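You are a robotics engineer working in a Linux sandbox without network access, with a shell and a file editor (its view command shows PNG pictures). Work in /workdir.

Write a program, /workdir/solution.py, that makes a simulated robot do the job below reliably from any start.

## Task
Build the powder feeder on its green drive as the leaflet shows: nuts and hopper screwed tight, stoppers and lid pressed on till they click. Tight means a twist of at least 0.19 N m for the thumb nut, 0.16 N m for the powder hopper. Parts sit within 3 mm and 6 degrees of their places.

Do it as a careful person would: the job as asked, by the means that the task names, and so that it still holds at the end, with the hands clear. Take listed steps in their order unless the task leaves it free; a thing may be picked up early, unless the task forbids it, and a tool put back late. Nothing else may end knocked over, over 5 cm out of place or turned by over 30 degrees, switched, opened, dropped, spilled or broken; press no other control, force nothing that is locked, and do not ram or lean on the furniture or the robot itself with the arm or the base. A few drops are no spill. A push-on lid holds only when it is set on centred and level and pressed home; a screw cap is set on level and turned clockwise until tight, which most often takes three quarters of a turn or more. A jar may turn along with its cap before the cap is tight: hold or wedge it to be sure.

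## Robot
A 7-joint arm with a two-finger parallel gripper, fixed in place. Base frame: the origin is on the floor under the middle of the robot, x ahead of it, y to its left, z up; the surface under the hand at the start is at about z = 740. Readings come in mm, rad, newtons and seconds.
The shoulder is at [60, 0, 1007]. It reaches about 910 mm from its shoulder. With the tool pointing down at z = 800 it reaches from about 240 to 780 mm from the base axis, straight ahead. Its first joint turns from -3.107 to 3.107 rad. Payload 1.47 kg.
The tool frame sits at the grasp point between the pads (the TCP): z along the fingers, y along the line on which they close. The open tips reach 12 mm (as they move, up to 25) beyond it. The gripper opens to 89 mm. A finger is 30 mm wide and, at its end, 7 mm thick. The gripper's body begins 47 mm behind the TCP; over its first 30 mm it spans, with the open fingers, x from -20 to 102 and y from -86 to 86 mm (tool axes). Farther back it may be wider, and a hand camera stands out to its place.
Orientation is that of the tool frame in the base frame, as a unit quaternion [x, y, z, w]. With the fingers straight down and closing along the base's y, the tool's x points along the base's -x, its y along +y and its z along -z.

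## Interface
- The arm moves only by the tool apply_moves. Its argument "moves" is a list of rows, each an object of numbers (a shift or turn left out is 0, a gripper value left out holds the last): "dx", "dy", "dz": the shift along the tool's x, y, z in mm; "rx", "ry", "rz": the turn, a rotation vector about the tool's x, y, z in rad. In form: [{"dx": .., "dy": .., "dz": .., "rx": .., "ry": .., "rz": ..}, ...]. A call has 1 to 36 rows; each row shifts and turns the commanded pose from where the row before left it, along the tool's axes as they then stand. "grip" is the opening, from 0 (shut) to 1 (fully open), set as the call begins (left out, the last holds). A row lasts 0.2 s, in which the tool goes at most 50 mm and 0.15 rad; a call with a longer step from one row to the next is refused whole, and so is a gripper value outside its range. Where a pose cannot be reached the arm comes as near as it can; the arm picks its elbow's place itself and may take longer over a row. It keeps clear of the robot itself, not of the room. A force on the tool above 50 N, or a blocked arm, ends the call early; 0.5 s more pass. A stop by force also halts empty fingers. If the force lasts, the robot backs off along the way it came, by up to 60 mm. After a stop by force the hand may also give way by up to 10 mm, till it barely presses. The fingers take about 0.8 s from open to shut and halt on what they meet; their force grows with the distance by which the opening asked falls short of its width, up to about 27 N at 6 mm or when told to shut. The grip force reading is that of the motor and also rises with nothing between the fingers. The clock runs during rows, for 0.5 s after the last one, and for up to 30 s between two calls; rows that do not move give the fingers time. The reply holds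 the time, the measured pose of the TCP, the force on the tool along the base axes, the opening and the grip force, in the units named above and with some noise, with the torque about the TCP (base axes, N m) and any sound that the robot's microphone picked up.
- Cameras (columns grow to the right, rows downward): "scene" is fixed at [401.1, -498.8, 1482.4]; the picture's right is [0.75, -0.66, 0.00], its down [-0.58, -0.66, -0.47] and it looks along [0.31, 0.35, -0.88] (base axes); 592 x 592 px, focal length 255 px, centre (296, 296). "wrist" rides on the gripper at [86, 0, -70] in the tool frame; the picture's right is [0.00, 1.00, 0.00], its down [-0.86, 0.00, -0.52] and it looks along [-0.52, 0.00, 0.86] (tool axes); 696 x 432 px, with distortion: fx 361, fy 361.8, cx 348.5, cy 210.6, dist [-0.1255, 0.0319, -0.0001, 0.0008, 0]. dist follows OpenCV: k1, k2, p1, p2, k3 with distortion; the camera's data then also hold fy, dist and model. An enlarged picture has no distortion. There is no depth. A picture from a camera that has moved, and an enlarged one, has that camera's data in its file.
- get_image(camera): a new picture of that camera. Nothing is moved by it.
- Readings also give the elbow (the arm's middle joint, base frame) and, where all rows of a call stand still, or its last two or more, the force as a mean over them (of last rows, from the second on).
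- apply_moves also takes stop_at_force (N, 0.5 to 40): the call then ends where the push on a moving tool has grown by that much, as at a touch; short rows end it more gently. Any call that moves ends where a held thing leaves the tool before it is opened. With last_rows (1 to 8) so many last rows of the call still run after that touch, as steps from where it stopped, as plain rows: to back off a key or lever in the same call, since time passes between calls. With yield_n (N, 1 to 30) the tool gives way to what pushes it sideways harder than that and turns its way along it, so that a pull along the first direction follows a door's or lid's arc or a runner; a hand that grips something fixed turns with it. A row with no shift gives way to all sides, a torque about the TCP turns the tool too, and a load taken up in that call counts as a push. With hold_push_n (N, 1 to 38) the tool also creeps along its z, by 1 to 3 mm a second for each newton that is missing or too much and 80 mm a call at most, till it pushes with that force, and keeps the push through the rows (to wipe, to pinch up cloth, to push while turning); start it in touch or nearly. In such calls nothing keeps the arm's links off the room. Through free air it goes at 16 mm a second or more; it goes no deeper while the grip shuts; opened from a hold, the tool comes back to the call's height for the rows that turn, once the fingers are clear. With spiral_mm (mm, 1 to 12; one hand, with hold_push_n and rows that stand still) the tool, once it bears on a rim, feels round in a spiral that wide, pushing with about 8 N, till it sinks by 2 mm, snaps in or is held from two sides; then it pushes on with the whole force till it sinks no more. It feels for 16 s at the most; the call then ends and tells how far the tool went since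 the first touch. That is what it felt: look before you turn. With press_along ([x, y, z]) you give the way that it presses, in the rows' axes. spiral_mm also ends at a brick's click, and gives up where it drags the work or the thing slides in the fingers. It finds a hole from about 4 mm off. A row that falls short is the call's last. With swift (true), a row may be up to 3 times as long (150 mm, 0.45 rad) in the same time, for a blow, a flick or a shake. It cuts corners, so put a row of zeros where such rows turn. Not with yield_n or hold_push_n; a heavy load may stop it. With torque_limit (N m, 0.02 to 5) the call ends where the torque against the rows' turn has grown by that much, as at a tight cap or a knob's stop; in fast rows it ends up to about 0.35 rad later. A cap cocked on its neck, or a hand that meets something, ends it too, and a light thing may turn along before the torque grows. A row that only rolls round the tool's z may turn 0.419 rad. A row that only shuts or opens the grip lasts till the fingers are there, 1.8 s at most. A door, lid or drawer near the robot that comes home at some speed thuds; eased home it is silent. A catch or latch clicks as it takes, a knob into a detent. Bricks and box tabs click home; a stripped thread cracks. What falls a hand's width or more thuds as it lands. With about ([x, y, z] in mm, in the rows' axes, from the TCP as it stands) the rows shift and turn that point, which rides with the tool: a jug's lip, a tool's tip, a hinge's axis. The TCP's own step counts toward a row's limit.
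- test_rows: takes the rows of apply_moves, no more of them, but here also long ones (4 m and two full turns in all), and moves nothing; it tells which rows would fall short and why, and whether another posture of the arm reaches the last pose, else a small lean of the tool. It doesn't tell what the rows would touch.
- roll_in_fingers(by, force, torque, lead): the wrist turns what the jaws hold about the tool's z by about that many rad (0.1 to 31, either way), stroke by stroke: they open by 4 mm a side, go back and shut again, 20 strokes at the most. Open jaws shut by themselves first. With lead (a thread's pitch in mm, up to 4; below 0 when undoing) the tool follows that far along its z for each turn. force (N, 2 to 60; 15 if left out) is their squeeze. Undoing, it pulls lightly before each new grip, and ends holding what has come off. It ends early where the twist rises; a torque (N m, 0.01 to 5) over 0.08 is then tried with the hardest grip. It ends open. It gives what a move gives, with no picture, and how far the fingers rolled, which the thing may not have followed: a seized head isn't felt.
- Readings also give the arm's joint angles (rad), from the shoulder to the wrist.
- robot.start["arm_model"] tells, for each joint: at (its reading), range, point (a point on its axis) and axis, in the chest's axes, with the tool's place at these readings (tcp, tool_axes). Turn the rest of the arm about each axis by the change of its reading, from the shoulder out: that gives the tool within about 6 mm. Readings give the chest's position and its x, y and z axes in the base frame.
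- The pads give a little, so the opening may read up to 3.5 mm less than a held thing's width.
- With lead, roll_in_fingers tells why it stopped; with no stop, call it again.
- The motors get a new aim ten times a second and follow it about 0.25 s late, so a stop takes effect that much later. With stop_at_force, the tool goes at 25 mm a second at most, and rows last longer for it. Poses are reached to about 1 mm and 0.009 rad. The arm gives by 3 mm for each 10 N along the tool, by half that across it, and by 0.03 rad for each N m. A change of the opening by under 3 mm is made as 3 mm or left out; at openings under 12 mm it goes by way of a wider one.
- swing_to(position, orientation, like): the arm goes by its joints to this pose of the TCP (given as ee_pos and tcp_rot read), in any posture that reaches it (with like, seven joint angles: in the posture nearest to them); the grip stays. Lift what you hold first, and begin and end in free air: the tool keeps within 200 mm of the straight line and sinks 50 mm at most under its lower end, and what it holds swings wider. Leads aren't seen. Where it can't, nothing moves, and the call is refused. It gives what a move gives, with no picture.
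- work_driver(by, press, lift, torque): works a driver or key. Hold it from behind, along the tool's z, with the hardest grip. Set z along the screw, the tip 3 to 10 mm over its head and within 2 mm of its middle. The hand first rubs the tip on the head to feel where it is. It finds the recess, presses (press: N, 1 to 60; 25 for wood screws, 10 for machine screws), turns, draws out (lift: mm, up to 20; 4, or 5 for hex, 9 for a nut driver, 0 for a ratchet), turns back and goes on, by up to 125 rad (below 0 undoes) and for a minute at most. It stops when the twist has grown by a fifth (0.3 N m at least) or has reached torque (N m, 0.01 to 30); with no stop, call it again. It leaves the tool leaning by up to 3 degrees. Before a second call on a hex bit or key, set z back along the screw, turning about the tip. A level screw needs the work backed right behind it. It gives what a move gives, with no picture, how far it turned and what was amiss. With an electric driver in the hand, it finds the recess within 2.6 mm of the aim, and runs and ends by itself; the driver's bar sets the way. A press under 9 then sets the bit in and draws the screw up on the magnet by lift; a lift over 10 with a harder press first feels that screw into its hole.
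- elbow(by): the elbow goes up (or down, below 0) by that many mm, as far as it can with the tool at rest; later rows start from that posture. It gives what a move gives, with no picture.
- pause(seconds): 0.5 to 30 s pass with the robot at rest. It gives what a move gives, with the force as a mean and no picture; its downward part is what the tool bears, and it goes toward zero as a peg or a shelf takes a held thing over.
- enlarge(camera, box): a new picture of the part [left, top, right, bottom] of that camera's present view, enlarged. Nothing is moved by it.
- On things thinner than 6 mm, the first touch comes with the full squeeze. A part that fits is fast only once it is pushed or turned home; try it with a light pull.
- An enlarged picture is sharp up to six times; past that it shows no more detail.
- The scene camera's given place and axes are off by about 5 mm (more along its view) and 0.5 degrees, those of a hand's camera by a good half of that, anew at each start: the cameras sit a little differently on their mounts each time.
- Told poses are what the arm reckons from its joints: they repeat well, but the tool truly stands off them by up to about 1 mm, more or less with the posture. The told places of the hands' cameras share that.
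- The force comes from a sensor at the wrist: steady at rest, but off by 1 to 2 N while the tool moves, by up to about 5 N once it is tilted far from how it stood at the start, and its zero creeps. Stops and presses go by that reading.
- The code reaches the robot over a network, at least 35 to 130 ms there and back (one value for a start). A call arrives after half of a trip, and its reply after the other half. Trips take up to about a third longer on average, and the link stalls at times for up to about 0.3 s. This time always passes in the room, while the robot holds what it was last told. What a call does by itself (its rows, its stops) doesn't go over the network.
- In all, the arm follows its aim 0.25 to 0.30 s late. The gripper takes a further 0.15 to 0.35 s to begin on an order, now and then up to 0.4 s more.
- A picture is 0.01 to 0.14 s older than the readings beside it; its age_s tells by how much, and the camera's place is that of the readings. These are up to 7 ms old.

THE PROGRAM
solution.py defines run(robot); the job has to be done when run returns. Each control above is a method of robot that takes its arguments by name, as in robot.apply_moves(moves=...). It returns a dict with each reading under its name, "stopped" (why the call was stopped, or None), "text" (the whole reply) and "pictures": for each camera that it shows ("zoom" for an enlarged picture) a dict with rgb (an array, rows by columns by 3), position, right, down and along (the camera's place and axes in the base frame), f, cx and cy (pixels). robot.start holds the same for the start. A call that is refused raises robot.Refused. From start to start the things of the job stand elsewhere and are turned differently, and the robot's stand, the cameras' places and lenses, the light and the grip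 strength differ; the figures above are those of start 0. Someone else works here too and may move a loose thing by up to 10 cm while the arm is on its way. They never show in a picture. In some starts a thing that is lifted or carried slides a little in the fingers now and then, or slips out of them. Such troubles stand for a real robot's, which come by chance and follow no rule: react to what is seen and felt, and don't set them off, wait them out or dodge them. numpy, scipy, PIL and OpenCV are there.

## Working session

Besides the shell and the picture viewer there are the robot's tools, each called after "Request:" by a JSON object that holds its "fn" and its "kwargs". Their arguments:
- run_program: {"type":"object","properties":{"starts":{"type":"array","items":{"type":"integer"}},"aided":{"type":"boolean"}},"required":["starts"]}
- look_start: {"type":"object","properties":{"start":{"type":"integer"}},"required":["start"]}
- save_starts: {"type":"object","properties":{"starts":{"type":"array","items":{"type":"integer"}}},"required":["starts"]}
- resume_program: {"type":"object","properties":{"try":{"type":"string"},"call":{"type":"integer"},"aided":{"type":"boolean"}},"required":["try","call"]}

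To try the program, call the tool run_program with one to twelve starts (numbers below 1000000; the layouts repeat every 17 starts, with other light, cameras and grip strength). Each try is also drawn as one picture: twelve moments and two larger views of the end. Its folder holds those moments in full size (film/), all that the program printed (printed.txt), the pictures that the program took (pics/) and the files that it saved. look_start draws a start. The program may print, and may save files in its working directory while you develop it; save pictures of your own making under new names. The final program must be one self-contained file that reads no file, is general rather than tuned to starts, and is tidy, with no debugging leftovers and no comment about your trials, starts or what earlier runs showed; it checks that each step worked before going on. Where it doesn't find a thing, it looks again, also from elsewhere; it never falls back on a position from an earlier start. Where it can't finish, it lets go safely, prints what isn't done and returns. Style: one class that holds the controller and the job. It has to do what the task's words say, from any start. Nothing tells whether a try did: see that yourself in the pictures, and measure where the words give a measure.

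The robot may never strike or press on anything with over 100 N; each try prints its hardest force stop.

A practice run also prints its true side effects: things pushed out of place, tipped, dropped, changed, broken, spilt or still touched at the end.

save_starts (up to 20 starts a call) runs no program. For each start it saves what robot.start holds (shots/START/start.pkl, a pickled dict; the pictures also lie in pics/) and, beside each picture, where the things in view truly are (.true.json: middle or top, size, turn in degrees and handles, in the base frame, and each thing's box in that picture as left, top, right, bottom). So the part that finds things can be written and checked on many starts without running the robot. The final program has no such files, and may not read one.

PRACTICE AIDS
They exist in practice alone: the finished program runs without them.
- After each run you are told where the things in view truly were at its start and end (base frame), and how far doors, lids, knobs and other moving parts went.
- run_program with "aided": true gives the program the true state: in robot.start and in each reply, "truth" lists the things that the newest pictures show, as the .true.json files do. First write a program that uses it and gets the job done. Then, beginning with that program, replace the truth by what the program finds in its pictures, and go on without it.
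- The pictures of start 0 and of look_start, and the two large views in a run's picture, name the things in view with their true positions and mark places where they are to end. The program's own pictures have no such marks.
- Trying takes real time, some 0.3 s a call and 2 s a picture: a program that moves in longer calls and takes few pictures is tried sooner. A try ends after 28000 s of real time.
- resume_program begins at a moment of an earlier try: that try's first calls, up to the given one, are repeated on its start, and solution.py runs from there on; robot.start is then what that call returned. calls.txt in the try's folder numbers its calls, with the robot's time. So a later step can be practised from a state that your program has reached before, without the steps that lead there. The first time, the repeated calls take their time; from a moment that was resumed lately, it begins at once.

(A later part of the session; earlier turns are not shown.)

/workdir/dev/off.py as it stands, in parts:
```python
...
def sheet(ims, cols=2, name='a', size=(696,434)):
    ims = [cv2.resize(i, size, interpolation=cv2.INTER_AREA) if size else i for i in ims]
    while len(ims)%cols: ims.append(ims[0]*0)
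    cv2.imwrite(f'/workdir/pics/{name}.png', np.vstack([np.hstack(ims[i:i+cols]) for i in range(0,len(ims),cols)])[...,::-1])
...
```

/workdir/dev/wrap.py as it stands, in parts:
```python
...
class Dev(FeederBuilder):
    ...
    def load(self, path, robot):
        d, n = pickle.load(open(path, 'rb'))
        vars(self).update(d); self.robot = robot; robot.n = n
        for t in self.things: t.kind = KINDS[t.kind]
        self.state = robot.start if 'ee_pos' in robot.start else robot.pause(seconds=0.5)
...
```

```bash
cd /workdir && sed -n 420,900p dev/main.py
```

```text
    def gap(self):
        return self.state['finger_gap']

    def command(self, control, **arguments):
        self.state = getattr(self.robot, control)(**arguments)
        return self.state

    def follow(self, poses, step=45.0, swivel=8.0, rest=0, **options):
        """Goes through the poses in straight lines. Tells whether the tool got to the last."""
        rows, aims, at = [], [], self.goal
        for pose in poses:
            start = at
            spin = np.degrees(Rotation.from_matrix((inverse(start) @ pose)[:3, :3]).magnitude())
            count = int(max(np.linalg.norm((pose - start)[:3, 3]) / step, spin / swivel) + 0.999)
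            for index in range(count):
                aim = between(start, pose, (index + 1) / count)
                change = inverse(at) @ aim
                values = np.r_[change[:3, 3], Rotation.from_matrix(change[:3, :3]).as_rotvec()]
                rows.append(dict(zip(('dx', 'dy', 'dz', 'rx', 'ry', 'rz'), values.tolist())))
                aims.append(aim)
                at = aim
        rows += [{'dz': 0.0}] * rest
        aims += [at] * rest
        for first in range(0, len(rows), 36):
            self.command('apply_moves', moves=rows[first:first + 36], **options)
            self.goal = aims[first:first + 36][-1]
            if self.state['stopped'] or 'out of reach' in self.state['text']:
                self.goal = self.tool()
                return False
        return True

    def settle(self, pose, tolerance=0.5):
        """Goes to a pose in free air and trims what the arm's servos leave over."""
        self.follow([pose], step=20, rest=2)
        for _ in range(3):
            error = (pose - self.tool())[:3, 3]
            if np.hypot(*error[:2]) < tolerance or self.state['stopped']:
                break
            self.follow([shift(*(error * (0.7, 0.7, 0))) @ self.goal], rest=2)

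    def set_gap(self, gap):
        self.follow([], rest=4, grip=float(np.clip(gap / FULL_GAP, 0, 1)))

    def feel_down(self, distance, force, step=1.0):
        """Lowers the tool by up to that distance. Tells whether it touched something."""
        return not self.follow([shift(z=-distance) @ self.goal], step=step, stop_at_force=force)

    def bearing(self, point):
        return heading_of(np.asarray(point)[:2] - self.shoulder[:2])

    def wrist(self, pose):
        """Where the wrist's middle comes to lie for a pose of the tool."""
        back = apply(pose, (0, 0, -self.wrist_back))
        outward = back - self.shoulder
        return back - self.wrist_aside * unit(outward - (outward @ pose[:3, 2]) * pose[:3, 2])

    def slack(self, pose):
        """How much farther the arm could comfortably stretch at this pose."""
        return self.stretch - 9 - np.linalg.norm(self.wrist(pose) - self.shoulder)

    def drawn_in(self, pose):
        """The pose, moved level toward the shoulder as far as reach demands."""
        while self.slack(pose) < 0:
            pose = shift(*(3 * unit((self.shoulder - pose[:3, 3]) * (1, 1, 0)))) @ pose
        return pose

    def obstacles(self, *ignored):
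        shells = [apply(thing.pose, thing.kind.shell) for thing in self.things
                  if thing.pose is not None and thing is not self.held
                  and not any(thing is other for other in ignored)]
        return np.vstack(shells + [np.zeros((1, 3))])

    def clearance(self, pose, gap, points):
        """The least distance of the hand, wrist and forearm from the points."""
        points = points[np.linalg.norm(points - apply(pose, (0, 0, -120)), axis=1) < 330]
        if not len(points):
            return 100.0
        local = apply(inverse(pose), points)[:, None]
        boxes = hand_boxes(gap)
        beyond = np.maximum(boxes[:, 0] - local, local - boxes[:, 1])
        least = (np.linalg.norm(np.maximum(beyond, 0), axis=2) + np.minimum(beyond.max(2), 0)).min()
        wrist = self.wrist(pose)
        for centre in (wrist, (wrist + apply(pose, (0, 0, 40 - self.wrist_back))) / 2,
                       wrist + 70 * unit(self.shoulder + 120 * UP - wrist)):
            least = min(least, np.linalg.norm(points - centre, axis=1).min() - 58)
        return least

    def load_clearance(self, pose, points):
        """How high the held part passes over the points near it."""
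        if self.held is None:
            return 100.0
        shell = apply(pose @ self.grip, self.held.kind.shell)
        low, high = shell.min(0) - 12, shell.max(0) + 12
        near = ((points > low) & (points < high))[:, :2].all(1)
        return shell[:, 2].min() - points[near, 2].max(initial=BENCH)

    def crossing(self, start, end):
        """Poses on a level way between two poses; the hand turns without passing its end stop."""
        turns = [wrap(heading_of(p[:3, 1]) + 90 - self.bearing(p[:3, 3])) + self.bearing(p[:3, 3])
                 for p in (start, end)]
        bare = [shift(*p[:3, 3]) @ turn(z=-a) @ shift(*-p[:3, 3]) @ p for p, a in zip((start, end), turns)]
        count = int(max(np.linalg.norm((end - start)[:3, 3]) / 40, abs(turns[1] - turns[0]) / 15)) + 1
        way = []
        for share in np.linspace(0, 1, count + 1):
            pose = between(*bare, share)
            pose[:3, :3] = turn(z=np.interp(share, (0, 1), turns))[:3, :3] @ pose[:3, :3]
            way.append(pose)
        return way

    def travel(self, end, gap=None):
        """Goes to a pose in free air, passing over whatever stands in between."""
        self.goal = between(self.goal, self.tool(), 0.35)
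        start, points = self.goal, self.obstacles()
        width = max(self.gap(), gap or 0)
        wanted = min([15.0] + [self.clearance(p, width, points) - 1 for p in (start, end)])
        over = min([15.0] + [self.load_clearance(p, points) - 1 for p in (start, end)])
        level = self.crossing(start, end)
        for height in np.arange(min(start[2, 3], end[2, 3]), 1200, 15):
            way = [self.drawn_in(shift(z=max(height - p[2, 3], 0)) @ p) for p in level]
            checks = way + [between(a, b, .5) for a, b in zip([start] + way, way + [end])]
            if all(self.clearance(p, width, points) > wanted and self.load_clearance(p, points) > over
                   for p in checks):
                break
        options = {} if gap is None else {'grip': gap / FULL_GAP}
        return self.follow(way + [end], step=45 if self.held is None else 25, rest=3, **options)

    # ------------------------------------------------------------ looking

    def view_of(self, picture):
        """A hand camera's picture with its pose; the picture's own axes are finer than the tool's reading."""
        tool = self.tool()
        if picture is not self.lens:
            tool[:3, :3] = (camera_pose(picture) @ inverse(self.camera))[:3, :3]
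        told = tool @ self.camera
        return Record(rgb=np.asarray(picture['rgb'], np.uint8), told=told, pose=told @ nudge(self.mount),
                      fx=picture['f'], fy=picture.get('fy', picture['f']), cx=picture['cx'],
                      cy=picture['cy'], dist=picture.get('dist'), slopes={}, tool=tool, gap=self.gap())

    def wide_view(self):
        return self.view_of(self.robot.get_image(camera='wrist')['pictures']['wrist'])

    def close_view(self, points, margin):
        """An enlarged picture of the points and a margin round them."""
        camera = self.view_of(self.lens)
        pixels = project(camera, points)
        border = margin / pixel_size(camera, points.mean(0))
        size = np.array(camera.rgb.shape[1::-1])
        half = np.minimum(np.maximum(np.ptp(pixels, axis=0) / 2 + border, size / 12), size / 2)
        middle = np.clip((pixels.min(0) + pixels.max(0)) / 2, half, size - half)
        box = np.r_[middle - half, middle + half].astype(int).tolist()
        return self.view_of(self.robot.enlarge(camera='wrist', box=box)['pictures']['zoom'])

    def view_part(self, kind, pose, margin):
        return self.close_view(apply(pose, np.vstack([edge[0] for edge in kind.edges])), margin)

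    def viewpoint(self, point, distance, heading=0.0, lean=0.0, below=0.0):
        """A free and reachable tool pose that has the point that far off, so many degrees below the picture's middle."""
        points = self.obstacles()
        for extra in range(0, 200, 20):
            seen = apply(self.camera @ turn(x=-below), (0, 0, distance + extra))
            for tilt in np.arange(lean, 56, 4):
                pose = shift(*point) @ downward(self.bearing(point) + heading, tilt) @ shift(*-seen)
                if self.slack(pose) > 0:
                    break
            pose = self.drawn_in(pose)
            if self.clearance(pose, FULL_GAP, points) > 15:
                break
        return pose

    def calibrate(self):
        """Finds how the camera truly sits on the hand, and the drive's exact pose, from views all round it."""
        drive, views, poses = self.drive, [], []
        for distance, heading, lean, below in (
                (230, 0, 20, -8), (260, 0, 0, -18), (175, 0, 0, 14), (190, 0, 40, 4), (200, -55, 0, -14),
                (170, -105, 0, 8), (200, 55, 0, -14), (170, 105, 0, 8)):
            self.travel(self.viewpoint(drive.pose[:3, 3] + 15 * UP, distance, heading, lean, below))
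            view = self.view_part(DRIVE, drive.pose, 10)
            pose, _ = slide_search(view, DRIVE, drive.pose, 12, depth=10)
            pose, _ = slide_search(view, DRIVE, pose, 0.6, depth=1, spin=0 if views else 8)
            pose, share = refine(view, DRIVE, pose, (2, 2, 2, .3, .3, .3))
            self.note('cal', pose[:3, 3], heading_of(pose[:3, 0]), share)
            if share > 0.4:
                drive.pose = drive.pose if views else shift(*pose[:3, 3]) @ turn(z=heading_of(pose[:3, 0]))
                views.append(view)
                poses.append(pose)
        if len(views) < 6:
            raise RuntimeError('the drive was not seen well enough')
        start, values = drive.pose, np.zeros(10)

        def errors(values):
            for view in views:
                view.pose = view.told @ nudge(values[:6])
            drive.pose = start @ shift(*values[6:9]) @ turn(z=values[9])
            return np.concatenate([misfit(match, drive.pose) for match in matches]
                                  + [values[:6] / (3, 3, 6, .4, .4, .4)])

        for reach in (1.5, 3.0, 2.0, 1.5):
            matches = [match_edges(view, DRIVE, pose, reach) for view, pose in zip(views, poses)]
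            values = least_squares(errors, values, loss='soft_l1', f_scale=0.5).x
            errors(values)
            poses = [drive.pose] * len(views)
        self.mount = values[:6]
        self.note('mount', self.mount, drive.pose[:3, 3], heading_of(drive.pose[:3, 0]),
                  [np.sqrt((misfit(m, drive.pose) ** 2).mean()) for m in matches])

    def note(self, *words):
        pass

    def measure(self, thing, second=None):
        """Measures a standing part from above and from a slant. Tells whether it is where it was thought."""
        kind = thing.kind
        top = apply(thing.pose, (0, 0, kind.height))
        span = np.abs(kind.shell[:, :2]).max()
        spin = 1.0 if kind.keyed else 0.0
        gap = FULL_GAP if span > 20 else self.opening(kind)
        self.travel(self.viewpoint(top, 150 + span, below=-20 if span < 20 else -10,
                                   lean=5 if span < 20 else 20), gap)
        first = self.view_part(kind, thing.pose, 8)
        pose, _ = slide_search(first, kind, thing.pose, 6)
        pose, _ = slide_search(first, kind, pose, 1.5, depth=3, spin=4 * spin)
        pose, share = refine(first, kind, pose, (2, 2, 1, 0, 0, spin))
        self.note('first', kind.name, pose[:3, 3], share)
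        if share < 0.3:
            return False
        thing.pose = pose
        top = apply(pose, (0, 0, kind.height))
        self.travel(second() if second else self.viewpoint(top, 130 + span, below=5))
        other = self.view_part(kind, pose, 8)
        sight = unit(top - first.pose[:3, 3])
        size = pixel_size(other, top)
        trials = np.array([shift(*(sight * d + other.pose[:3, 0] * a)) @ pose
                           for d in steps_within(6, size) for a in steps_within(.8, size)])
        again, _ = best_pose(other, kind, pose, trials, 1.0)
        again, share = refine(other, kind, again, (2, 2, 1, 0, 0, spin))
        peak = (0, 0, kind.height)
        top, miss = meeting_point([first.pose[:3, 3], other.pose[:3, 3]], [top, apply(again, peak)])
        pose = between(pose, again, 0.5)
        pose = shift(*(top - apply(pose, peak))) @ pose
        self.note('second', kind.name, again[:3, 3], pose[:3, 3], heading_of(pose[:3, 0]), share, miss)
        if share < 0.3 or miss > 1.5:
            return False
        thing.pose = pose
        return True

    def look_in_hand(self):
        """Measures how the held part sits between the fingers."""
        kind = self.held.kind
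        pose = self.tool() @ self.grip
        view = self.view_part(kind, pose, 8)
        pose, _ = slide_search(view, kind, pose, 1.5)
        for freedom in ((2, 2, 2, 2, 2, 1), (2, 2, 0, 0, 0, 1)):
            found, share = refine(view, kind, pose, np.array(freedom) * (1, 1, 1, 1, 1, kind.keyed))
            change = inverse(self.tool()) @ found @ inverse(self.grip)
            self.note('in hand', kind.name, (inverse(self.tool()) @ found - self.grip)[:3, 3],
                      Rotation.from_matrix(change[:3, :3]).as_rotvec(degrees=True), share)
        if share > 0.35:
            self.grip[1, 3] = (inverse(self.tool()) @ found)[1, 3]
            if kind.keyed:
                self.grip = inverse(self.tool()) @ found

    # ------------------------------------------------------------ picking and placing

    def opening(self, kind):
        return 2 * kind.hold[0] + (16 if kind.hold[0] > 20 else 12)

    def grasps(self, thing):
        """Tool poses that take a standing part, each with its cost."""
        kind = thing.kind
        radius, low, _ = kind.hold
        for lean in (0, 6, 12, 18, 24, 30, 35, 40, 45, 50):
            across = 0.75 * FINGER_HALF_WIDTH * min(lean / 40, 1)
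            height = low + (FINGER_HALF_WIDTH - across) * np.sin(np.radians(lean))
            for heading in range(-120, 121, 10):
                for side in ((-45.3, 45.3) if kind is RING else (0,)):
                    toward = self.bearing(thing.pose[:3, 3]) + heading
                    pose = (shift(*apply(thing.pose, (0, 0, height))) @ downward(toward, lean)
                            @ shift(across, side, -tip_reach(2 * radius)))
                    cost = lean + abs(heading) / 15
                    if kind is COVER:
                        cost += 30 * abs(pose[:3, 1] @ thing.pose[:3, 1])
                    yield cost, pose

    def cheapest(self, options, gap, points, rise):
        """The best of some (cost, pose) options that is within reach and clear of the points."""
        best, least = None, np.inf
        for cost, pose in sorted(options, key=lambda option: option[0]):
            if cost >= least:
                break
            if min(self.slack(pose), self.slack(shift(z=rise) @ pose)) < 0:
                continue
            fingers = self.clearance(pose, gap, points)
            cost += 3 * max(10 - fingers, 0) + 20 * max(3 - fingers, 0)
            if fingers > 0 and cost < least:
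                best, least = pose, cost
        return best

    def plan_grasp(self, thing):
        pose = self.cheapest(self.grasps(thing), self.opening(thing.kind), self.obstacles(thing),
                             self.rise(thing.kind))
        if pose is None:
            raise RuntimeError(f'no way to take the {thing.kind.name}')
        return pose

    def rise(self, kind):
        """How far a part is lifted straight up to come free of its holder."""
        return 55.0 if kind is STIRRER else 32.0

    def pick(self, thing):
        kind = thing.kind
        above = kind.height - kind.hold[1] + 18
        if not self.measure(thing, lambda: shift(z=above) @ self.plan_grasp(thing)):
            return False
        grasp = self.plan_grasp(thing)
        self.note('grasp', grasp[:3, 3], heading_of(grasp[:3, 0]), angle_between(grasp[:3, 2], -UP))
        self.travel(shift(z=above) @ grasp, self.opening(kind))
        self.settle(shift(z=above - 13) @ grasp)
        if self.feel_down(self.goal[2, 3] - grasp[2, 3], 5, step=2):
            self.note('touched')
        before = self.tool()
        self.set_gap(0)
        self.held = thing
        self.grip = inverse(before) @ thing.pose
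        self.grip[1, 3] = (inverse(grasp) @ thing.pose)[1, 3]
        self.look_in_hand()
        self.follow([shift(z=self.rise(kind)) @ self.goal], step=8, rest=2)
        self.look_in_hand()
        return True

    def plan_place(self, seat):
        """The tool pose that brings the held part to its seat."""
        options = []
        for angle in (0,) if self.held.kind.keyed else range(0, 360, 10):
            pose = seat @ turn(z=angle) @ inverse(self.grip)
            heading = wrap(heading_of(pose[:3, 1]) + 90 - self.bearing(pose[:3, 3]))
            if abs(heading) < 150:
                options.append((abs(heading) / 10, pose))
        points = self.obstacles()
        points = points[points[:, 2] > seat[2, 3] + self.held.kind.hold[1] + 1]
        return self.cheapest(options, 2 * self.held.kind.hold[0] + 7, points, 60)

    def lower(self, place, force, slack=1.0):
        """Feels its way down to a tool pose, on past chamfers. Gives how far above it the tool stays."""
        left = self.tool()[2, 3] - place[2, 3]
        for _ in range(5):
            before = left
            touched = self.feel_down(left + 2.5, force)
            left = self.tool()[2, 3] - place[2, 3]
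            if not touched or left < slack or before - left < 0.7:
                break
        return left

    def put(self, seat, entry, force=6):
        """Lowers the held part onto its seat, which it first meets that far above it."""
        place = self.plan_place(seat)
        self.note('place', place[:3, 3], heading_of(place[:3, 0]), angle_between(place[:3, 2], -UP))
        self.travel(shift(z=entry + 15) @ place)
        self.look_in_hand()
        place = self.plan_place(seat)
        self.settle(shift(z=entry + 3) @ place)
        left = self.lower(place, force)
        if left > 3:
            self.note('blocked', left, (self.tool() @ self.grip)[:3, 3] - seat[:3, 3])
            self.follow([], rest=10, hold_push_n=8, spiral_mm=2.5, press_along=(-self.goal[2, :3]).tolist())
            self.goal = self.tool()
            left = self.lower(place, force)
        self.note('short by', left, (self.tool() @ self.grip)[:3, 3] - seat[:3, 3])
        return left

    def release(self, seat):
        thing = self.held
        thing.pose = seat
        self.set_gap(2 * thing.kind.hold[0] + 7)
        self.held = None
        self.follow([shift(z=thing.kind.height - thing.kind.hold[1] + 20) @ self.goal], step=10)

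    # ------------------------------------------------------------ screwing

    def height_over(self, kind, seat, guess):
        """Measures how far a part stands above its seat, from where the hand is."""
        pose = seat @ shift(z=guess)
        view = self.view_part(kind, pose, 10)
        size = pixel_size(view, pose[:3, 3])
        trials = np.array([shift(*(view.pose[:3, 0] * a + UP * z)) @ pose
                           for z in steps_within(7, size) for a in steps_within(1, size)])
        pose, _ = best_pose(view, kind, pose, trials, 1.0)
        pose, share = refine(view, kind, pose, (.5, .5, 2, 0, 0, 0))
        eye = view.pose[:3, 3]
        peak = (0, 0, kind.height)
        top, miss = meeting_point([eye, apply(seat, (0, 0, 300))], [apply(pose, peak), apply(seat, peak)], 0.001)
        self.note('height', kind.name, (pose - seat)[:3, 3], top - apply(seat, peak), share, miss)
        return top[2] - apply(seat, peak)[2]

    def straddle(self, kind, seat, height):
        """Sets the open fingers upright round a part that stands that high over its seat."""
        pose = (shift(*apply(seat, (0, 0, height + kind.hold[1]))) @ downward(self.bearing(seat[:3, 3]))
                @ shift(z=-tip_reach(2 * kind.hold[0])))
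        if np.linalg.norm((pose - self.tool())[:2, 3]) > 4:
            self.travel(shift(z=kind.height - kind.hold[1] + 15) @ pose, self.opening(kind))
        else:
            self.goal = self.tool()
            self.follow(self.crossing(self.goal, pose), step=5)
        self.settle(pose)

    def roll(self, angle, torque, lead):
        """Turns what stands between the fingers clockwise. Tells whether the twist rose to the torque."""
        self.command('roll_in_fingers', by=float(angle), force=15, torque=torque, lead=lead)
        tight = 'rose to the torque' in self.state['text']
        self.unwind()
        return tight

    def unwind(self):
        """Rolls the open hand back to the middle of its range, and raises the elbow again."""
        self.goal = self.tool()
        wound = np.degrees(self.state['joint angles'][6])
        self.follow([self.goal @ turn(z=-wound * share) for share in (0.5, 1)], swivel=16)
        self.raise_elbow()

    def raise_elbow(self):
        if abs(self.state['joint angles'][2]) > 0.45:
            self.command('elbow', by=150)
            self.goal = self.tool()
```

```bash
cd /workdir && cat dev/wrap.py dev/exp.py dev/off.py dev/last.py dev/lg dev/py
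```

```text
# ======================= development hooks =======================
import pickle, os, sys, time
np.set_printoptions(precision=2, suppress=True, linewidth=200)
def log(*a):
    with open('log.txt', 'a') as f: print(*[round(float(x), 2) if isinstance(x, (float, np.floating)) else (np.array(x) if isinstance(x, list) and x and isinstance(x[0], float) else x) for x in a], file=f)
KINDS = {k.name: k for k in [DRIVE, THRUST_WASHER, BRASS_WASHER, DISC, RING, COVER, NUT, HOPPER, STIRRER, LID, *SHOES.values(), *STOPPERS.values()]}
class Spy:
    def __init__(s, robot):
        s.r = robot; s.start = robot.start; s.Refused = robot.Refused; s.n = 0; s.truth = robot.start.get('truth')
    def __getattr__(s, name):
        def call(**kw):
            s.n += 1
            t0 = time.time(); r = getattr(s.r, name)(**kw)
            if time.time() - t0 > 8: log('  (real s', time.time() - t0, ')')
            if r.get('truth'): s.truth = r['truth']
            if 'ee_pos' in r:
                extra = [l for l in r['text'].split('\n') if l.split(':')[0] not in ('time','ee_pos','tcp_rot','wrist_force','moment','finger_gap','finger_force','joint angles','elbow','chest position','chest axes') and not l.startswith('joints allow')]
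                extra = ' | '.join(extra).replace("the force on the tool changed by as much as was asked; the commanded pose now lies on the row's line, as far along as the tool got", 'TOUCH')
                args = {k: (len(v) if k == 'moves' else np.round(v, 2).tolist()) for k, v in kw.items()}
                log(f'  #{s.n}', name if name != 'apply_moves' else '', args, 't', r['time'], r['ee_pos'], 'F', r['wrist_force'], 'Mz', r['moment'][2], 'gap', r['finger_gap'], 'q3/7', r['joint angles'][2], r['joint angles'][6], extra)
            return r
        return call
class Dev(FeederBuilder):
    def note(self, *w): log(*w)
    def keep(self, v):
        self.lastview = f'v{self.robot.n:04d}'
        d = dict(vars(v)); d['slopes'] = {}
        d['held'] = self.held and self.held.kind.name; d['grip'] = getattr(self, 'grip', None); d['truth'] = self.robot.truth
        d['things'] = [(t.kind.name, t.pose) for t in self.things]; d['hint'] = getattr(self, 'hint', None)
        pickle.dump(d, open(self.lastview + '.pkl', 'wb')); log('  pic', self.lastview)
        return v
    def view_part(self, kind, pose, margin):
        self.hint = (kind.name, pose); v = super().view_part(kind, pose, margin); self.hint = None
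        return v
    def close_view(self, *a, **k): return self.keep(super().close_view(*a, **k))
    def wide_view(self): return self.keep(super().wide_view())
    def save(self, tag):
        d = {k: v for k, v in vars(self).items() if k not in ('robot', 'state')}
        kinds = [t.kind for t in self.things]
        for t in self.things: t.kind = t.kind.name
        pickle.dump((d, self.robot.n), open(f'state_{tag}.pkl', 'wb'))
        for t, k in zip(self.things, kinds): t.kind = k
        log(f'STATE {tag} after call {self.robot.n}')
    def load(self, path, robot):
        d, n = pickle.load(open(path, 'rb'))
        vars(self).update(d); self.robot = robot; robot.n = n
        for t in self.things: t.kind = KINDS[t.kind]
        self.state = robot.start if 'ee_pos' in robot.start else robot.pause(seconds=0.5)
def resumed(path, robot):
    b = Dev.__new__(Dev); b.load(path, Spy(robot)); return b
NAMES = {'spreader shoe': 'white shoe', 'suction shoe': 'black shoe', 'gas stopper': 'blue stopper', 'outlet stopper': 'red stopper'}
def from_truth(b):
    p = shift(560, 0, 1060) @ downward(0, 10)
    b.command('swing_to', position=p[:3, 3].tolist(), orientation=Rotation.from_matrix(p[:3, :3]).as_quat().tolist(), like=[0, 0, 0, 1.9, 0, 1.1, 0]); b.goal = p
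    seen = {}
    for az in (14, -32):
        b.follow([shift(60, 0, 0) @ turn(z=az) @ shift(620, 0, 1070) @ downward(0, 25)]); b.wide_view()
        T = b.robot.truth; T = T['things'] if isinstance(T, dict) else T
        for t in T: seen[(t['name'], tuple(t['centre']))] = t
    for t in seen.values():
        k = KINDS.get(NAMES.get(t['name'], t['name']))
        if k is None: continue
        pose = shift(t['centre'][0], t['centre'][1], t['foot_top_z'][0])
        if k is COVER: pose = pose @ turn(z=t['yaw'] + 90) @ shift(16)
        b.things.append(Record(kind=k, pose=pose))
    b.drive = Record(kind=DRIVE, pose=shift(650, -80, 780)); b.things.append(b.drive)
def get(b, k, i=0): return [t for t in b.things if t.kind is k][i]

def truths(b, *names):
    b.wide_view(); T = b.robot.truth; T = T['things'] if isinstance(T, dict) else T
    for t in T or ():
        if any(n in t['name'] for n in names): log('TRUE', {k: v for k, v in t.items() if k not in ('box',)})
def run(robot):
    b = resumed('/workdir/runs/017_start0/state_nuts.pkl', robot)
    D = b.drive.pose; A = D @ shift(0, -61, 38)
    for T in (0.24, 0.28, 0.32, 0.36, 0.42, 0.5, 0.6, 0.8):
        b.straddle(NUT, A, 0); ok = b.roll(4, T, 1.0); truths(b, 'thumb')
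    b.follow([shift(z=40) @ b.goal]); truths(b, 'thumb', 'cover')
"""offline helpers"""
import sys, pickle, glob
sys.path.insert(0,'/workdir/dev')
from main import *
import main
np.set_printoptions(precision=2, suppress=True, linewidth=200)
KINDS = {k.name: k for k in [DRIVE, THRUST_WASHER, BRASS_WASHER, DISC, RING, COVER, NUT, HOPPER, STIRRER, LID, *SHOES.values(), *STOPPERS.values()]}
def V(run, n, mount=None):
    f = n if isinstance(n, str) else glob.glob(f'/workdir/runs/{run:03d}_start*/v{n:04d}.pkl')[0] if isinstance(run,int) else f'/workdir/runs/{run}/v{n:04d}.pkl'
    v = Record(**pickle.load(open(f,'rb')))
    if mount is not None: v.pose = v.told @ nudge(mount)
    return v
def draw(v, items=(), gain=1.0, s=1):
    im = np.clip(v.rgb.astype(float)*gain,0,255).astype(np.uint8)
    if s != 1: im = cv2.resize(im, None, fx=s, fy=s, interpolation=cv2.INTER_CUBIC)
    for i,(k,p) in enumerate(items):
        _, px, _ = shown_edges(v,k,p)
        for u in px: cv2.circle(im, tuple(np.round(((u+.5)*s-.5)*16).astype(int)), 12, [(255,0,0),(0,255,0),(0,255,255)][i%3], -1, cv2.LINE_AA, 4)
    return im
def sheet(ims, cols=2, name='a', size=(696,434)):
    ims = [cv2.resize(i, size, interpolation=cv2.INTER_AREA) if size else i for i in ims]
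    while len(ims)%cols: ims.append(ims[0]*0)
    cv2.imwrite(f'/workdir/pics/{name}.png', np.vstack([np.hstack(ims[i:i+cols]) for i in range(0,len(ims),cols)])[...,::-1])
def crop(v,items,gain=1,s=2):
    k,p=items[0]
    im=draw(v,items,gain,s=s); px=project(v,apply(p,k.shell))*s; c=(px.min(0)+px.max(0))/2; h=max(np.ptp(px,axis=0))/2+15
    return cv2.getRectSubPix(im,(int(2*h),int(2*h)),tuple(c))
from off import *
import glob, sys, os
run=sys.argv[1]; d=sorted(glob.glob(f'/workdir/runs/{run}*'))[0] if run!='-' else sorted(glob.glob('/workdir/runs/*'))[-1]
ns=sorted(int(f[-8:-4]) for f in glob.glob(d+'/v*.pkl'))
sel=[int(a) for a in sys.argv[2:]] or ns[-4:]
sel=[ns[a] if a<0 else a for a in sel]
ims=[]
for n in sel:
    v=V(os.path.basename(d),n); im=draw(v,[(KINDS[v.hint[0]],v.hint[1])] if v.hint and not os.environ.get('BARE') else [],float(os.environ.get('GAIN',1.2)))
    cv2.putText(im,str(n),(5,20),0,.7,(255,255,0),2); ims.append(im)
sheet(ims,cols=2 if len(ims)<=4 else 3,size=(696,434) if len(ims)<=4 else (522,326)); print(sel)
#!/bin/bash
# compact view of the newest (or given) run's log
d=${1:-$(ls -d /workdir/runs/* | tail -1)}; [ -d "$d" ] || d=$(ls -d /workdir/runs/$1* | head -1)
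sed -e "s/{'moves': /{/; s/ mean force: \[[^]]*\]//; s/ q3\/7 [-0-9. ]*/ /; s/  */ /g; s/ t [0-9.]* / /" $d/log.txt | grep -v '^ pic'
#!/bin/bash
PYTHONDONTWRITEBYTECODE=1 PYTHONPATH=/workdir/dev:$PYTHONPATH exec python3 "$@"
```

```bash
cd /workdir && cat dev/tune.py; nproc; free -g; ls runs; ls start0 start0/pics; ls shots/0 shots/0/*
```

```text
from off import *
import sys
def fins(R,t,z0,z1):
    out=[]
    for a in range(0,360,60):
        T=turn(z=a)
        for y in (-t,t):
            out.append(segment(*apply(T,[(5,y,z1),(R-.5,y,z1)]),1.5)); out.append(segment(*apply(T,[(R,y,z0+1),(R,y,z1-1)]),2.5))
    return out
M={
'thrust':(dict(R=16,c=.5,b=5.3,cb=.5),lambda p:shape('','',[(p.b,p.cb),(p.b+p.cb,0),(p.R-p.c,0),(p.R,p.c),(p.R,4-p.c),(p.R-p.c,4),(p.b+p.cb,4),(p.b,4-p.cb)]),[(14,30,(23,25,30,32,34))]),
'brass':(dict(R=9,c=.5,b=3.3,cb=.5),lambda p:shape('','',[(p.b,p.cb),(p.b+p.cb,0),(p.R-p.c,0),(p.R,p.c),(p.R,4-p.c),(p.R-p.c,4),(p.b+p.cb,4),(p.b,4-p.cb)]),[(14,122,(115,117,122,124,126)),(14,144,(137,139,146))]),
'nut':(dict(R=12.4,c=.6,zh=7.7,b=3.3,cb=.8,r2=7),lambda p:shape('','',[(p.b,0),(p.r2,0),(p.r2,p.zh),(p.R,p.zh),(p.R,17-p.c),(p.R-p.c,17),(p.b+p.cb,17),(p.b,17-p.cb)]),[(14,168,(161,163,168,170)),(17,212,(202,204,214,216))]),
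'shoe':(dict(R=8.9,c=.6,zh=19.3,rs=5.8,zt=1.2),lambda p:shape('','',[(0,0),(p.rs-p.zt,0),(p.rs,p.zt),(p.rs,p.zh),(p.R,p.zh),(p.R,35-p.c),(p.R-p.c,35),(0,35)]),[(18,266,(258,260,268,270)),(18,291,(284,286,293,295))]),
'stopper':(dict(R=6.9,c=.6,zh=14.3,rc=4.5,zc=8.3,rs=3,zt=1.4),lambda p:shape('','',[(0,0),(p.rs-p.zt,0),(p.rs,p.zt),(p.rs,p.zc),(p.rc,p.zc),(p.rc,p.zh),(p.R,p.zh),(p.R,28-p.c),(p.R-p.c,28),(0,28)]),[(18,314,(307,309,316,318)),(18,345,(338,340,347,349))]),
'hopper':(dict(R=26.8,Ri=24,z1=36,r2=19.7,z2=19,w0=47,w1=76,zi=37),lambda p:shape('','',[(15.5,0),(p.r2,0),(p.r2,p.z2),(p.R,p.z1),(p.R,p.w0),(p.R,p.w1),(p.R,96),(p.Ri,96),(p.Ri,p.zi),(8,16),(8,14),(15.5,14)]),[(18,377,(368,370,377,379))]),
'disc':(dict(R=37.3,z1=4.7,rh=9.6,z2=5.2,c=.6,H=15.4,b=5.4),lambda p:shape('','',[(p.b,0),(p.R,0),(p.R,p.z1),(p.rh,p.z2),(p.rh,p.H-p.c),(p.rh-p.c,p.H),(p.b,p.H)]),[(14,52,(45,47,52,54,56))]),
'stirrer':(dict(R=5.9,c=.6,zh=78.5,rs=3.1,F=21.8,t=1.2,z0=30,z1=58,rd=9,zd=8),lambda p:shape('','',[(0,0),(3,0),(p.rd,p.zd-1),(p.rd,p.zd),(p.rs,p.zd),(p.rs,p.zh),(p.R,p.zh),(p.R,102-p.c),(p.R-p.c,102),(0,102)],marks=fins(p.F,p.t,p.z0,p.z1)),[(19,416,(406,408,416,418,420,422))]),
}
def score(v,k,p):
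    _,px,n=shown_edges(v,k,p); s=edge_strength(v,px,n,1.5); return (s/(s+3)).mean()
def lateral(v,k,p,rad):
    z=pixel_size(v,p[:3,3])/2
    tr=np.array([shift(*(v.pose[:3,0]*a+v.pose[:3,1]*b))@p for a in steps_within(rad,z) for b in steps_within(rad,z)])
    return best_pose(v,k,p,tr,1.5)[0]
for name in sys.argv[1:]:
    P,build,eps=M[name]; vs=[];ps=[]
    for r,ref,ns in eps:
        w=V(r,ref).hint[1]
        for n in ns:
            v=V(r,n); vs.append(v); ps.append(v.hint[1] if v.held else w)
    k=build(Record(**P))
    if name=='stirrer':
        ps=[shift(z=-.3)@p for p in ps]
        ps=[best_pose(v,k,p,np.array([p@turn(z=a) for a in np.arange(0,60,.5)]),2)[0] for v,p in zip(vs,ps)]
    for step,span in ((.2,10 if name in('hopper','stirrer') else 3),(.1,3),(.05,2)):
        ps=[lateral(v,k,p,step*3) for v,p in zip(vs,ps)]
        for key in P:
            st=step*(3 if name in('hopper','stirrer') and key[0] in 'zw' else 1)
            c=[P[key]+st*i for i in range(-span,span+1) if P[key]+st*i>0.1]
            sc=[]
            for x in c:
                kk=build(Record(**{**P,key:x})); sc.append(sum(score(v,kk,p) for v,p in zip(vs,ps)))
            P[key]=c[int(np.argmax(sc))]
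        k=build(Record(**P))
    print(name,{a:round(b,2) for a,b in P.items()})
    for v,p in zip(vs,ps):
        q,s=refine(v,k,p,(2,2,2,2,2,1 if name=='stirrer' else 0)); top=(0,0,k.height)
        print('   ',(apply(q,top)-apply(p,top))@v.pose[:3,:3],'tilt',round(angle_between(q[:3,2],p[:3,2]),2),round(s,2),flush=True)
    pickle.dump([crop(v,[(k,p)],1.4) for v,p in list(zip(vs,ps))[1:4:2]],open(f'/tmp/tune_{name}.pkl','wb'))
2
               total        used        free      shared  buff/cache   available
Mem:               3           0           3           0           0           3
Swap:              0           0           0
002_start1
003_start0
004_start0
005_start0
006_start0
007_start0
008_start1
008_start11
008_start13
008_start14
008_start16
008_start2
008_start4
008_start7
009_start2
010_start0
011_start0
012_start0
013_start0
014_start0
015_start0
016_start0
017_start0
018_start0
019_start0
020_start0
021_start0
start0:
pics

start0/pics:
000_scene.json
000_scene.png
000_wrist.json
000_wrist.png
shots/0/start.pkl

shots/0:
pics
start.pkl

shots/0/pics:
000_scene.json
000_scene.png
000_scene.true.json
000_wrist.json
000_wrist.png
000_wrist.true.json
```

View /workdir/start0/pics/000_scene.png

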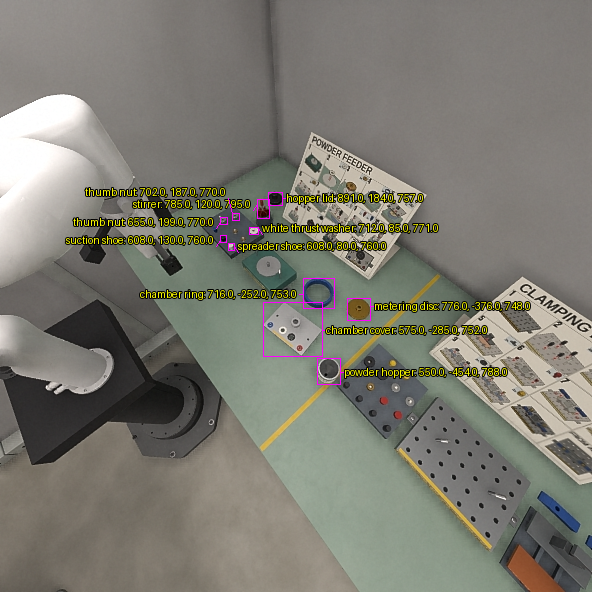

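View /workdir/start0/pics/000_wrist.png

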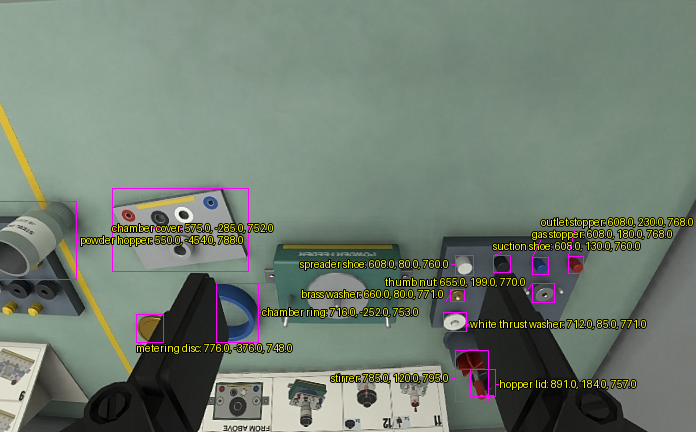

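```bash
cd /workdir && cat > /tmp/s.py <<'E'
from off import *
ims=[]
for i in range(6):
    d=pickle.load(open(f'/workdir/runs/008_start4/S{i}.pkl','rb'))
    ims.append(np.asarray(d['pic']['rgb'],np.uint8))
    if i==0: print({k:v for k,v in d['pic'].items() if k!='rgb'}); print(d['truth'])
sheet(ims,cols=2,size=None)
E
dev/py /tmp/s.py
```

```text
{'position': array([ 707.2,  160.9, 1171.7]), 'right': array([ 0.24, -0.97,  0.  ]), 'down': array([-0.97, -0.24,  0.1 ]), 'along': array([-0.1 , -0.03, -0.99]), 'f': 361.0, 'cx': 348.5, 'cy': 210.6, 'fy': 361.8, 'dist': array([-0.13,  0.03, -0.  ,  0.  ,  0.  ]), 'model': 'radial', 'age_s': 0.033}
[{'name': 'white thrust washer', 'centre': [712.0, 85.0, 771.0], 'size': [32.0, 30.0, 4.0], 'yaw': 90.0, 'tilt': 0, 'foot_top_z': [769.0, 773.0]}, {'name': 'metering disc', 'centre': [791.0, -412.0, 748.0], 'size': [74.0, 74.0, 16.0], 'yaw': 90.0, 'tilt': 0, 'foot_top_z': [740.0, 756.0]}, {'name': 'chamber ring', 'centre': [756.0, -239.0, 753.0], 'size': [98.0, 98.0, 26.0], 'yaw': 65.0, 'tilt': 0, 'foot_top_z': [740.0, 766.0]}, {'name': 'chamber cover', 'centre': [545.0, -253.0, 752.0], 'size': [152.0, 102.0, 24.0], 'yaw': -59.0, 'tilt': 0, 'foot_top_z': [740.0, 764.0]}, {'name': 'brass washer', 'centre': [660.0, 80.0, 771.0], 'size': [18.0, 17.0, 4.0], 'yaw': 90.0, 'tilt': 0, 'foot_top_z': [769.0, 773.0]}, {'name': 'brass washer', 'centre': [660.0, 130.0, 771.0], 'size': [18.0, 17.0, 4.0], 'yaw': 90.0, 'tilt': 0, 'foot_top_z': [769.0, 773.0]}, {'name': 'spreader shoe', 'centre': [608.0, 80.0, 760.0], 'size': [18.0, 18.0, 35.0], 'yaw': 90.0, 'tilt': 0, 'foot_top_z': [743.0, 778.0]}, {'name': 'suction shoe', 'centre': [608.0, 130.0, 760.0], 'size': [18.0, 18.0, 35.0], 'yaw': 90.0, 'tilt': 0, 'foot_top_z': [743.0, 778.0]}, {'name':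 'stirrer', 'centre': [785.0, 120.0, 795.0], 'size': [44.0, 40.0, 102.0], 'yaw': 90.0, 'tilt': 0, 'foot_top_z': [744.0, 846.0]}, {'name': 'thumb nut', 'centre': [698.0, 185.0, 770.0], 'size': [25.0, 25.0, 17.0], 'yaw': 103.0, 'tilt': 0, 'foot_top_z': [762.0, 779.0]}, {'name': 'thumb nut', 'centre': [650.0, 167.0, 770.0], 'size': [25.0, 25.0, 17.0], 'yaw': 93.0, 'tilt': 0, 'foot_top_z': [762.0, 779.0]}, {'name': 'gas stopper', 'centre': [608.0, 180.0, 768.0], 'size': [14.0, 14.0, 28.0], 'yaw': 90.0, 'tilt': 0, 'foot_top_z': [754.0, 782.0]}, {'name': 'outlet stopper', 'centre': [608.0, 230.0, 768.0], 'size': [14.0, 14.0, 28.0], 'yaw': 90.0, 'tilt': 0, 'foot_top_z': [754.0, 782.0]}, {'name': 'powder hopper', 'centre': [680.0, -369.0, 788.0], 'size': [54.0, 54.0, 96.0], 'yaw': -73.0, 'tilt': 0, 'foot_top_z': [740.0, 836.0]}, {'name': 'hopper lid', 'centre': [803.0, 230.0, 757.0], 'size': [60.0, 60.0, 34.0], 'yaw': 70.0, 'tilt': 0, 'foot_top_z': [740.0, 774.0]}, {'name': 'feeder leaflet', 'centre': [963.0, -84.0, 873.0], 'size': [420.0, 193.0, 265.0], 'yaw': -92.0, 'tilt': 0, 'foot_top_z': [740.0, 1005.0]}]
```

View /workdir/pics/a.png

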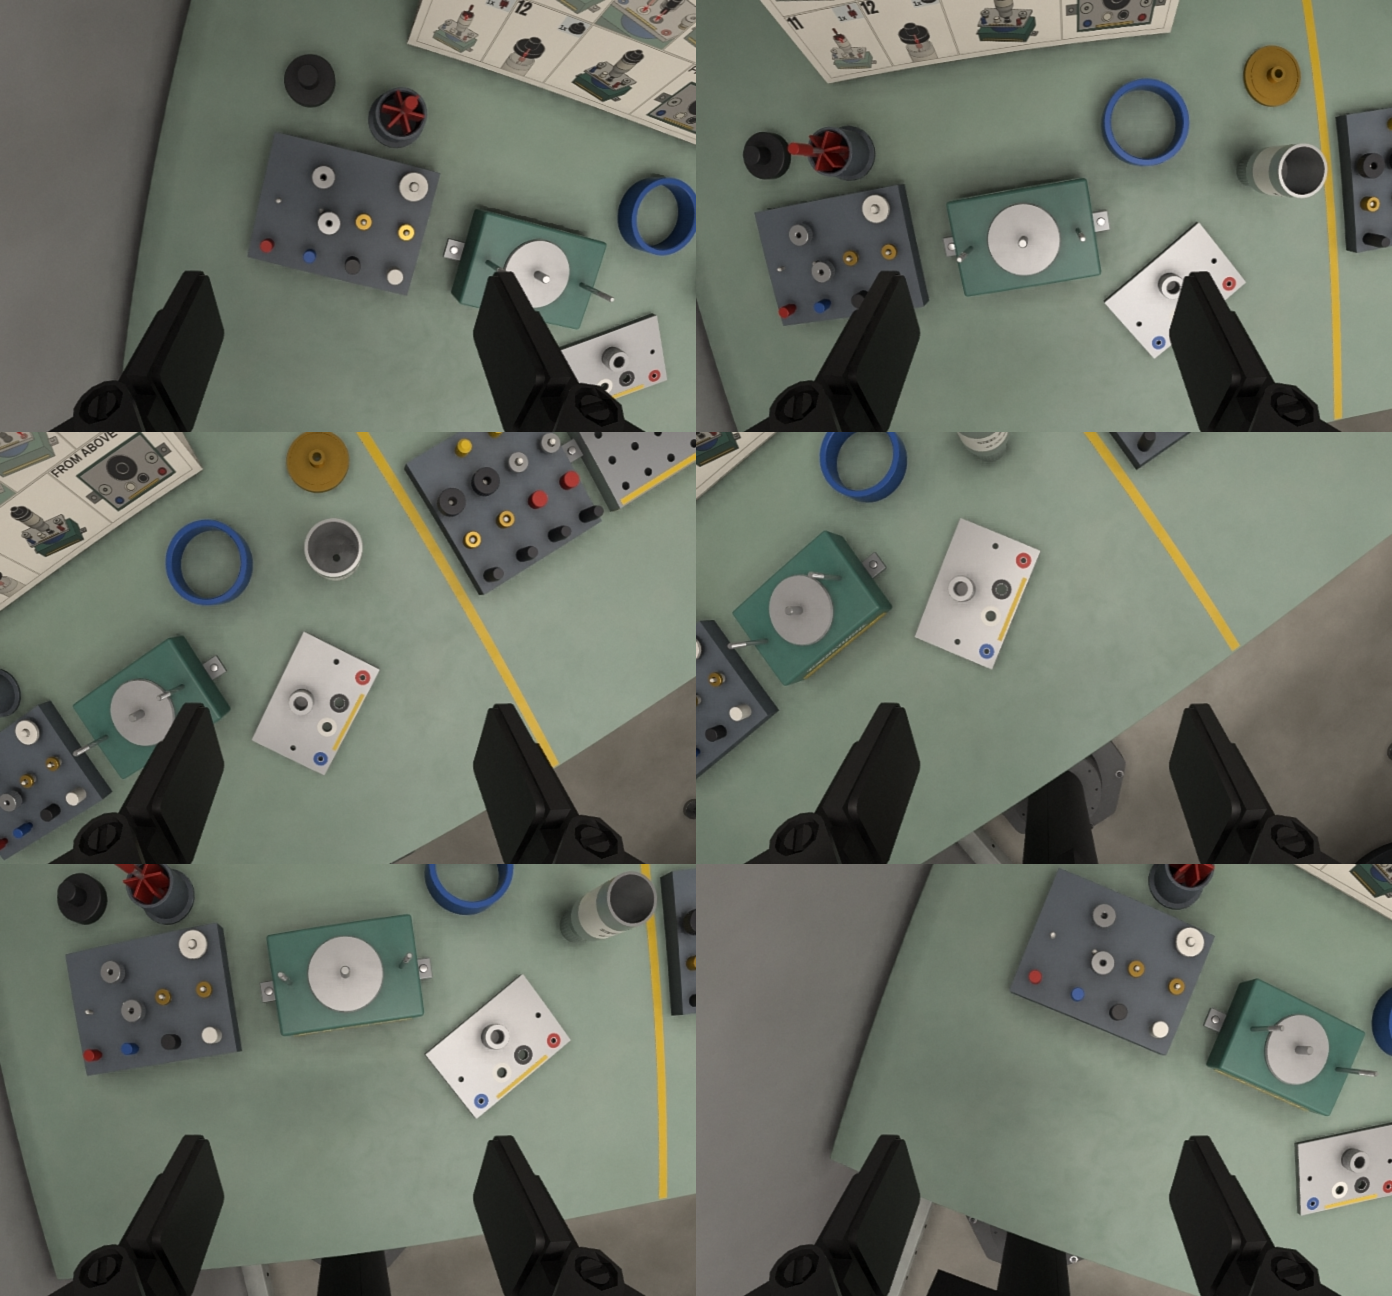

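```bash
cd /workdir && for d in runs/008*; do echo $d $(stat -c '%y' $d/S0.pkl $d/S5.pkl $d/calls.txt | cut -c12-19); done; ls runs/008_start4; cat runs/008_start4/calls.txt; tail -3 runs/019_start0/calls.txt; cat runs/006_start0/calls.txt | head -40
```

```text
runs/008_start1 10:36:53 10:37:05 00:00:00
runs/008_start11 10:36:33 10:36:47 00:00:00
runs/008_start13 10:36:53 10:37:04 00:00:00
runs/008_start14 10:36:33 10:36:46 00:00:00
runs/008_start16 10:36:54 10:37:05 00:00:00
runs/008_start2 10:36:33 10:36:45 00:00:00
runs/008_start4 10:36:34 10:36:47 00:00:00
runs/008_start7 10:36:53 10:37:03 00:00:00
S0.pkl
S0.png
S1.pkl
S1.png
S2.pkl
S2.png
S3.pkl
S3.png
S4.pkl
S4.png
S5.pkl
S5.png
calls.txt
film
film.png
pics
printed.txt
solution.py
1 3.7 s swing_to
2 6.0 s apply_moves
3 6.1 s get_image
4 8.7 s apply_moves
5 8.7 s get_image
6 10.7 s apply_moves
7 10.7 s get_image
8 12.9 s apply_moves
9 13.0 s get_image
10 14.8 s apply_moves
11 14.8 s get_image
12 16.6 s apply_moves
13 16.7 s get_image
470 1075.8 s enlarge
471 1077.5 s apply_moves
472 1077.6 s get_image
1 3.7 s swing_to
2 6.3 s apply_moves
3 7.9 s apply_moves
4 8.0 s get_image
5 8.1 s enlarge
6 9.1 s apply_moves
7 9.9 s apply_moves
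8 10.0 s get_image
9 10.1 s enlarge
10 12.1 s apply_moves
11 13.7 s apply_moves
12 13.8 s get_image
13 13.8 s enlarge
14 15.1 s apply_moves
15 15.9 s apply_moves
16 15.9 s get_image
17 16.0 s enlarge
18 17.6 s apply_moves
19 18.4 s apply_moves
20 18.5 s get_image
21 18.6 s enlarge
22 21.0 s apply_moves
23 21.8 s apply_moves
24 21.9 s get_image
25 21.9 s enlarge
26 24.2 s apply_moves
27 25.0 s apply_moves
28 25.0 s get_image
29 25.1 s enlarge
30 26.9 s apply_moves
31 27.7 s apply_moves
32 27.7 s get_image
33 27.8 s enlarge
34 30.2 s apply_moves
35 31.0 s apply_moves
36 31.1 s get_image
37 31.2 s enlarge
38 33.6 s apply_moves
39 36.6 s apply_moves
40 37.4 s apply_moves
```

```bash
cd /workdir && cat > /tmp/s.py <<'E'
from off import *
ims=[]
for s in (1,2,7,11,13,14,16,4):
    for i in (0,2):
        d=pickle.load(open(f'/workdir/runs/008_start{s}/S{i}.pkl','rb'))
        ims.append(np.asarray(d['pic']['rgb'],np.uint8))
sheet(ims,cols=4,size=(464,288))
E
dev/py /tmp/s.py
```

```text
(no output)
```

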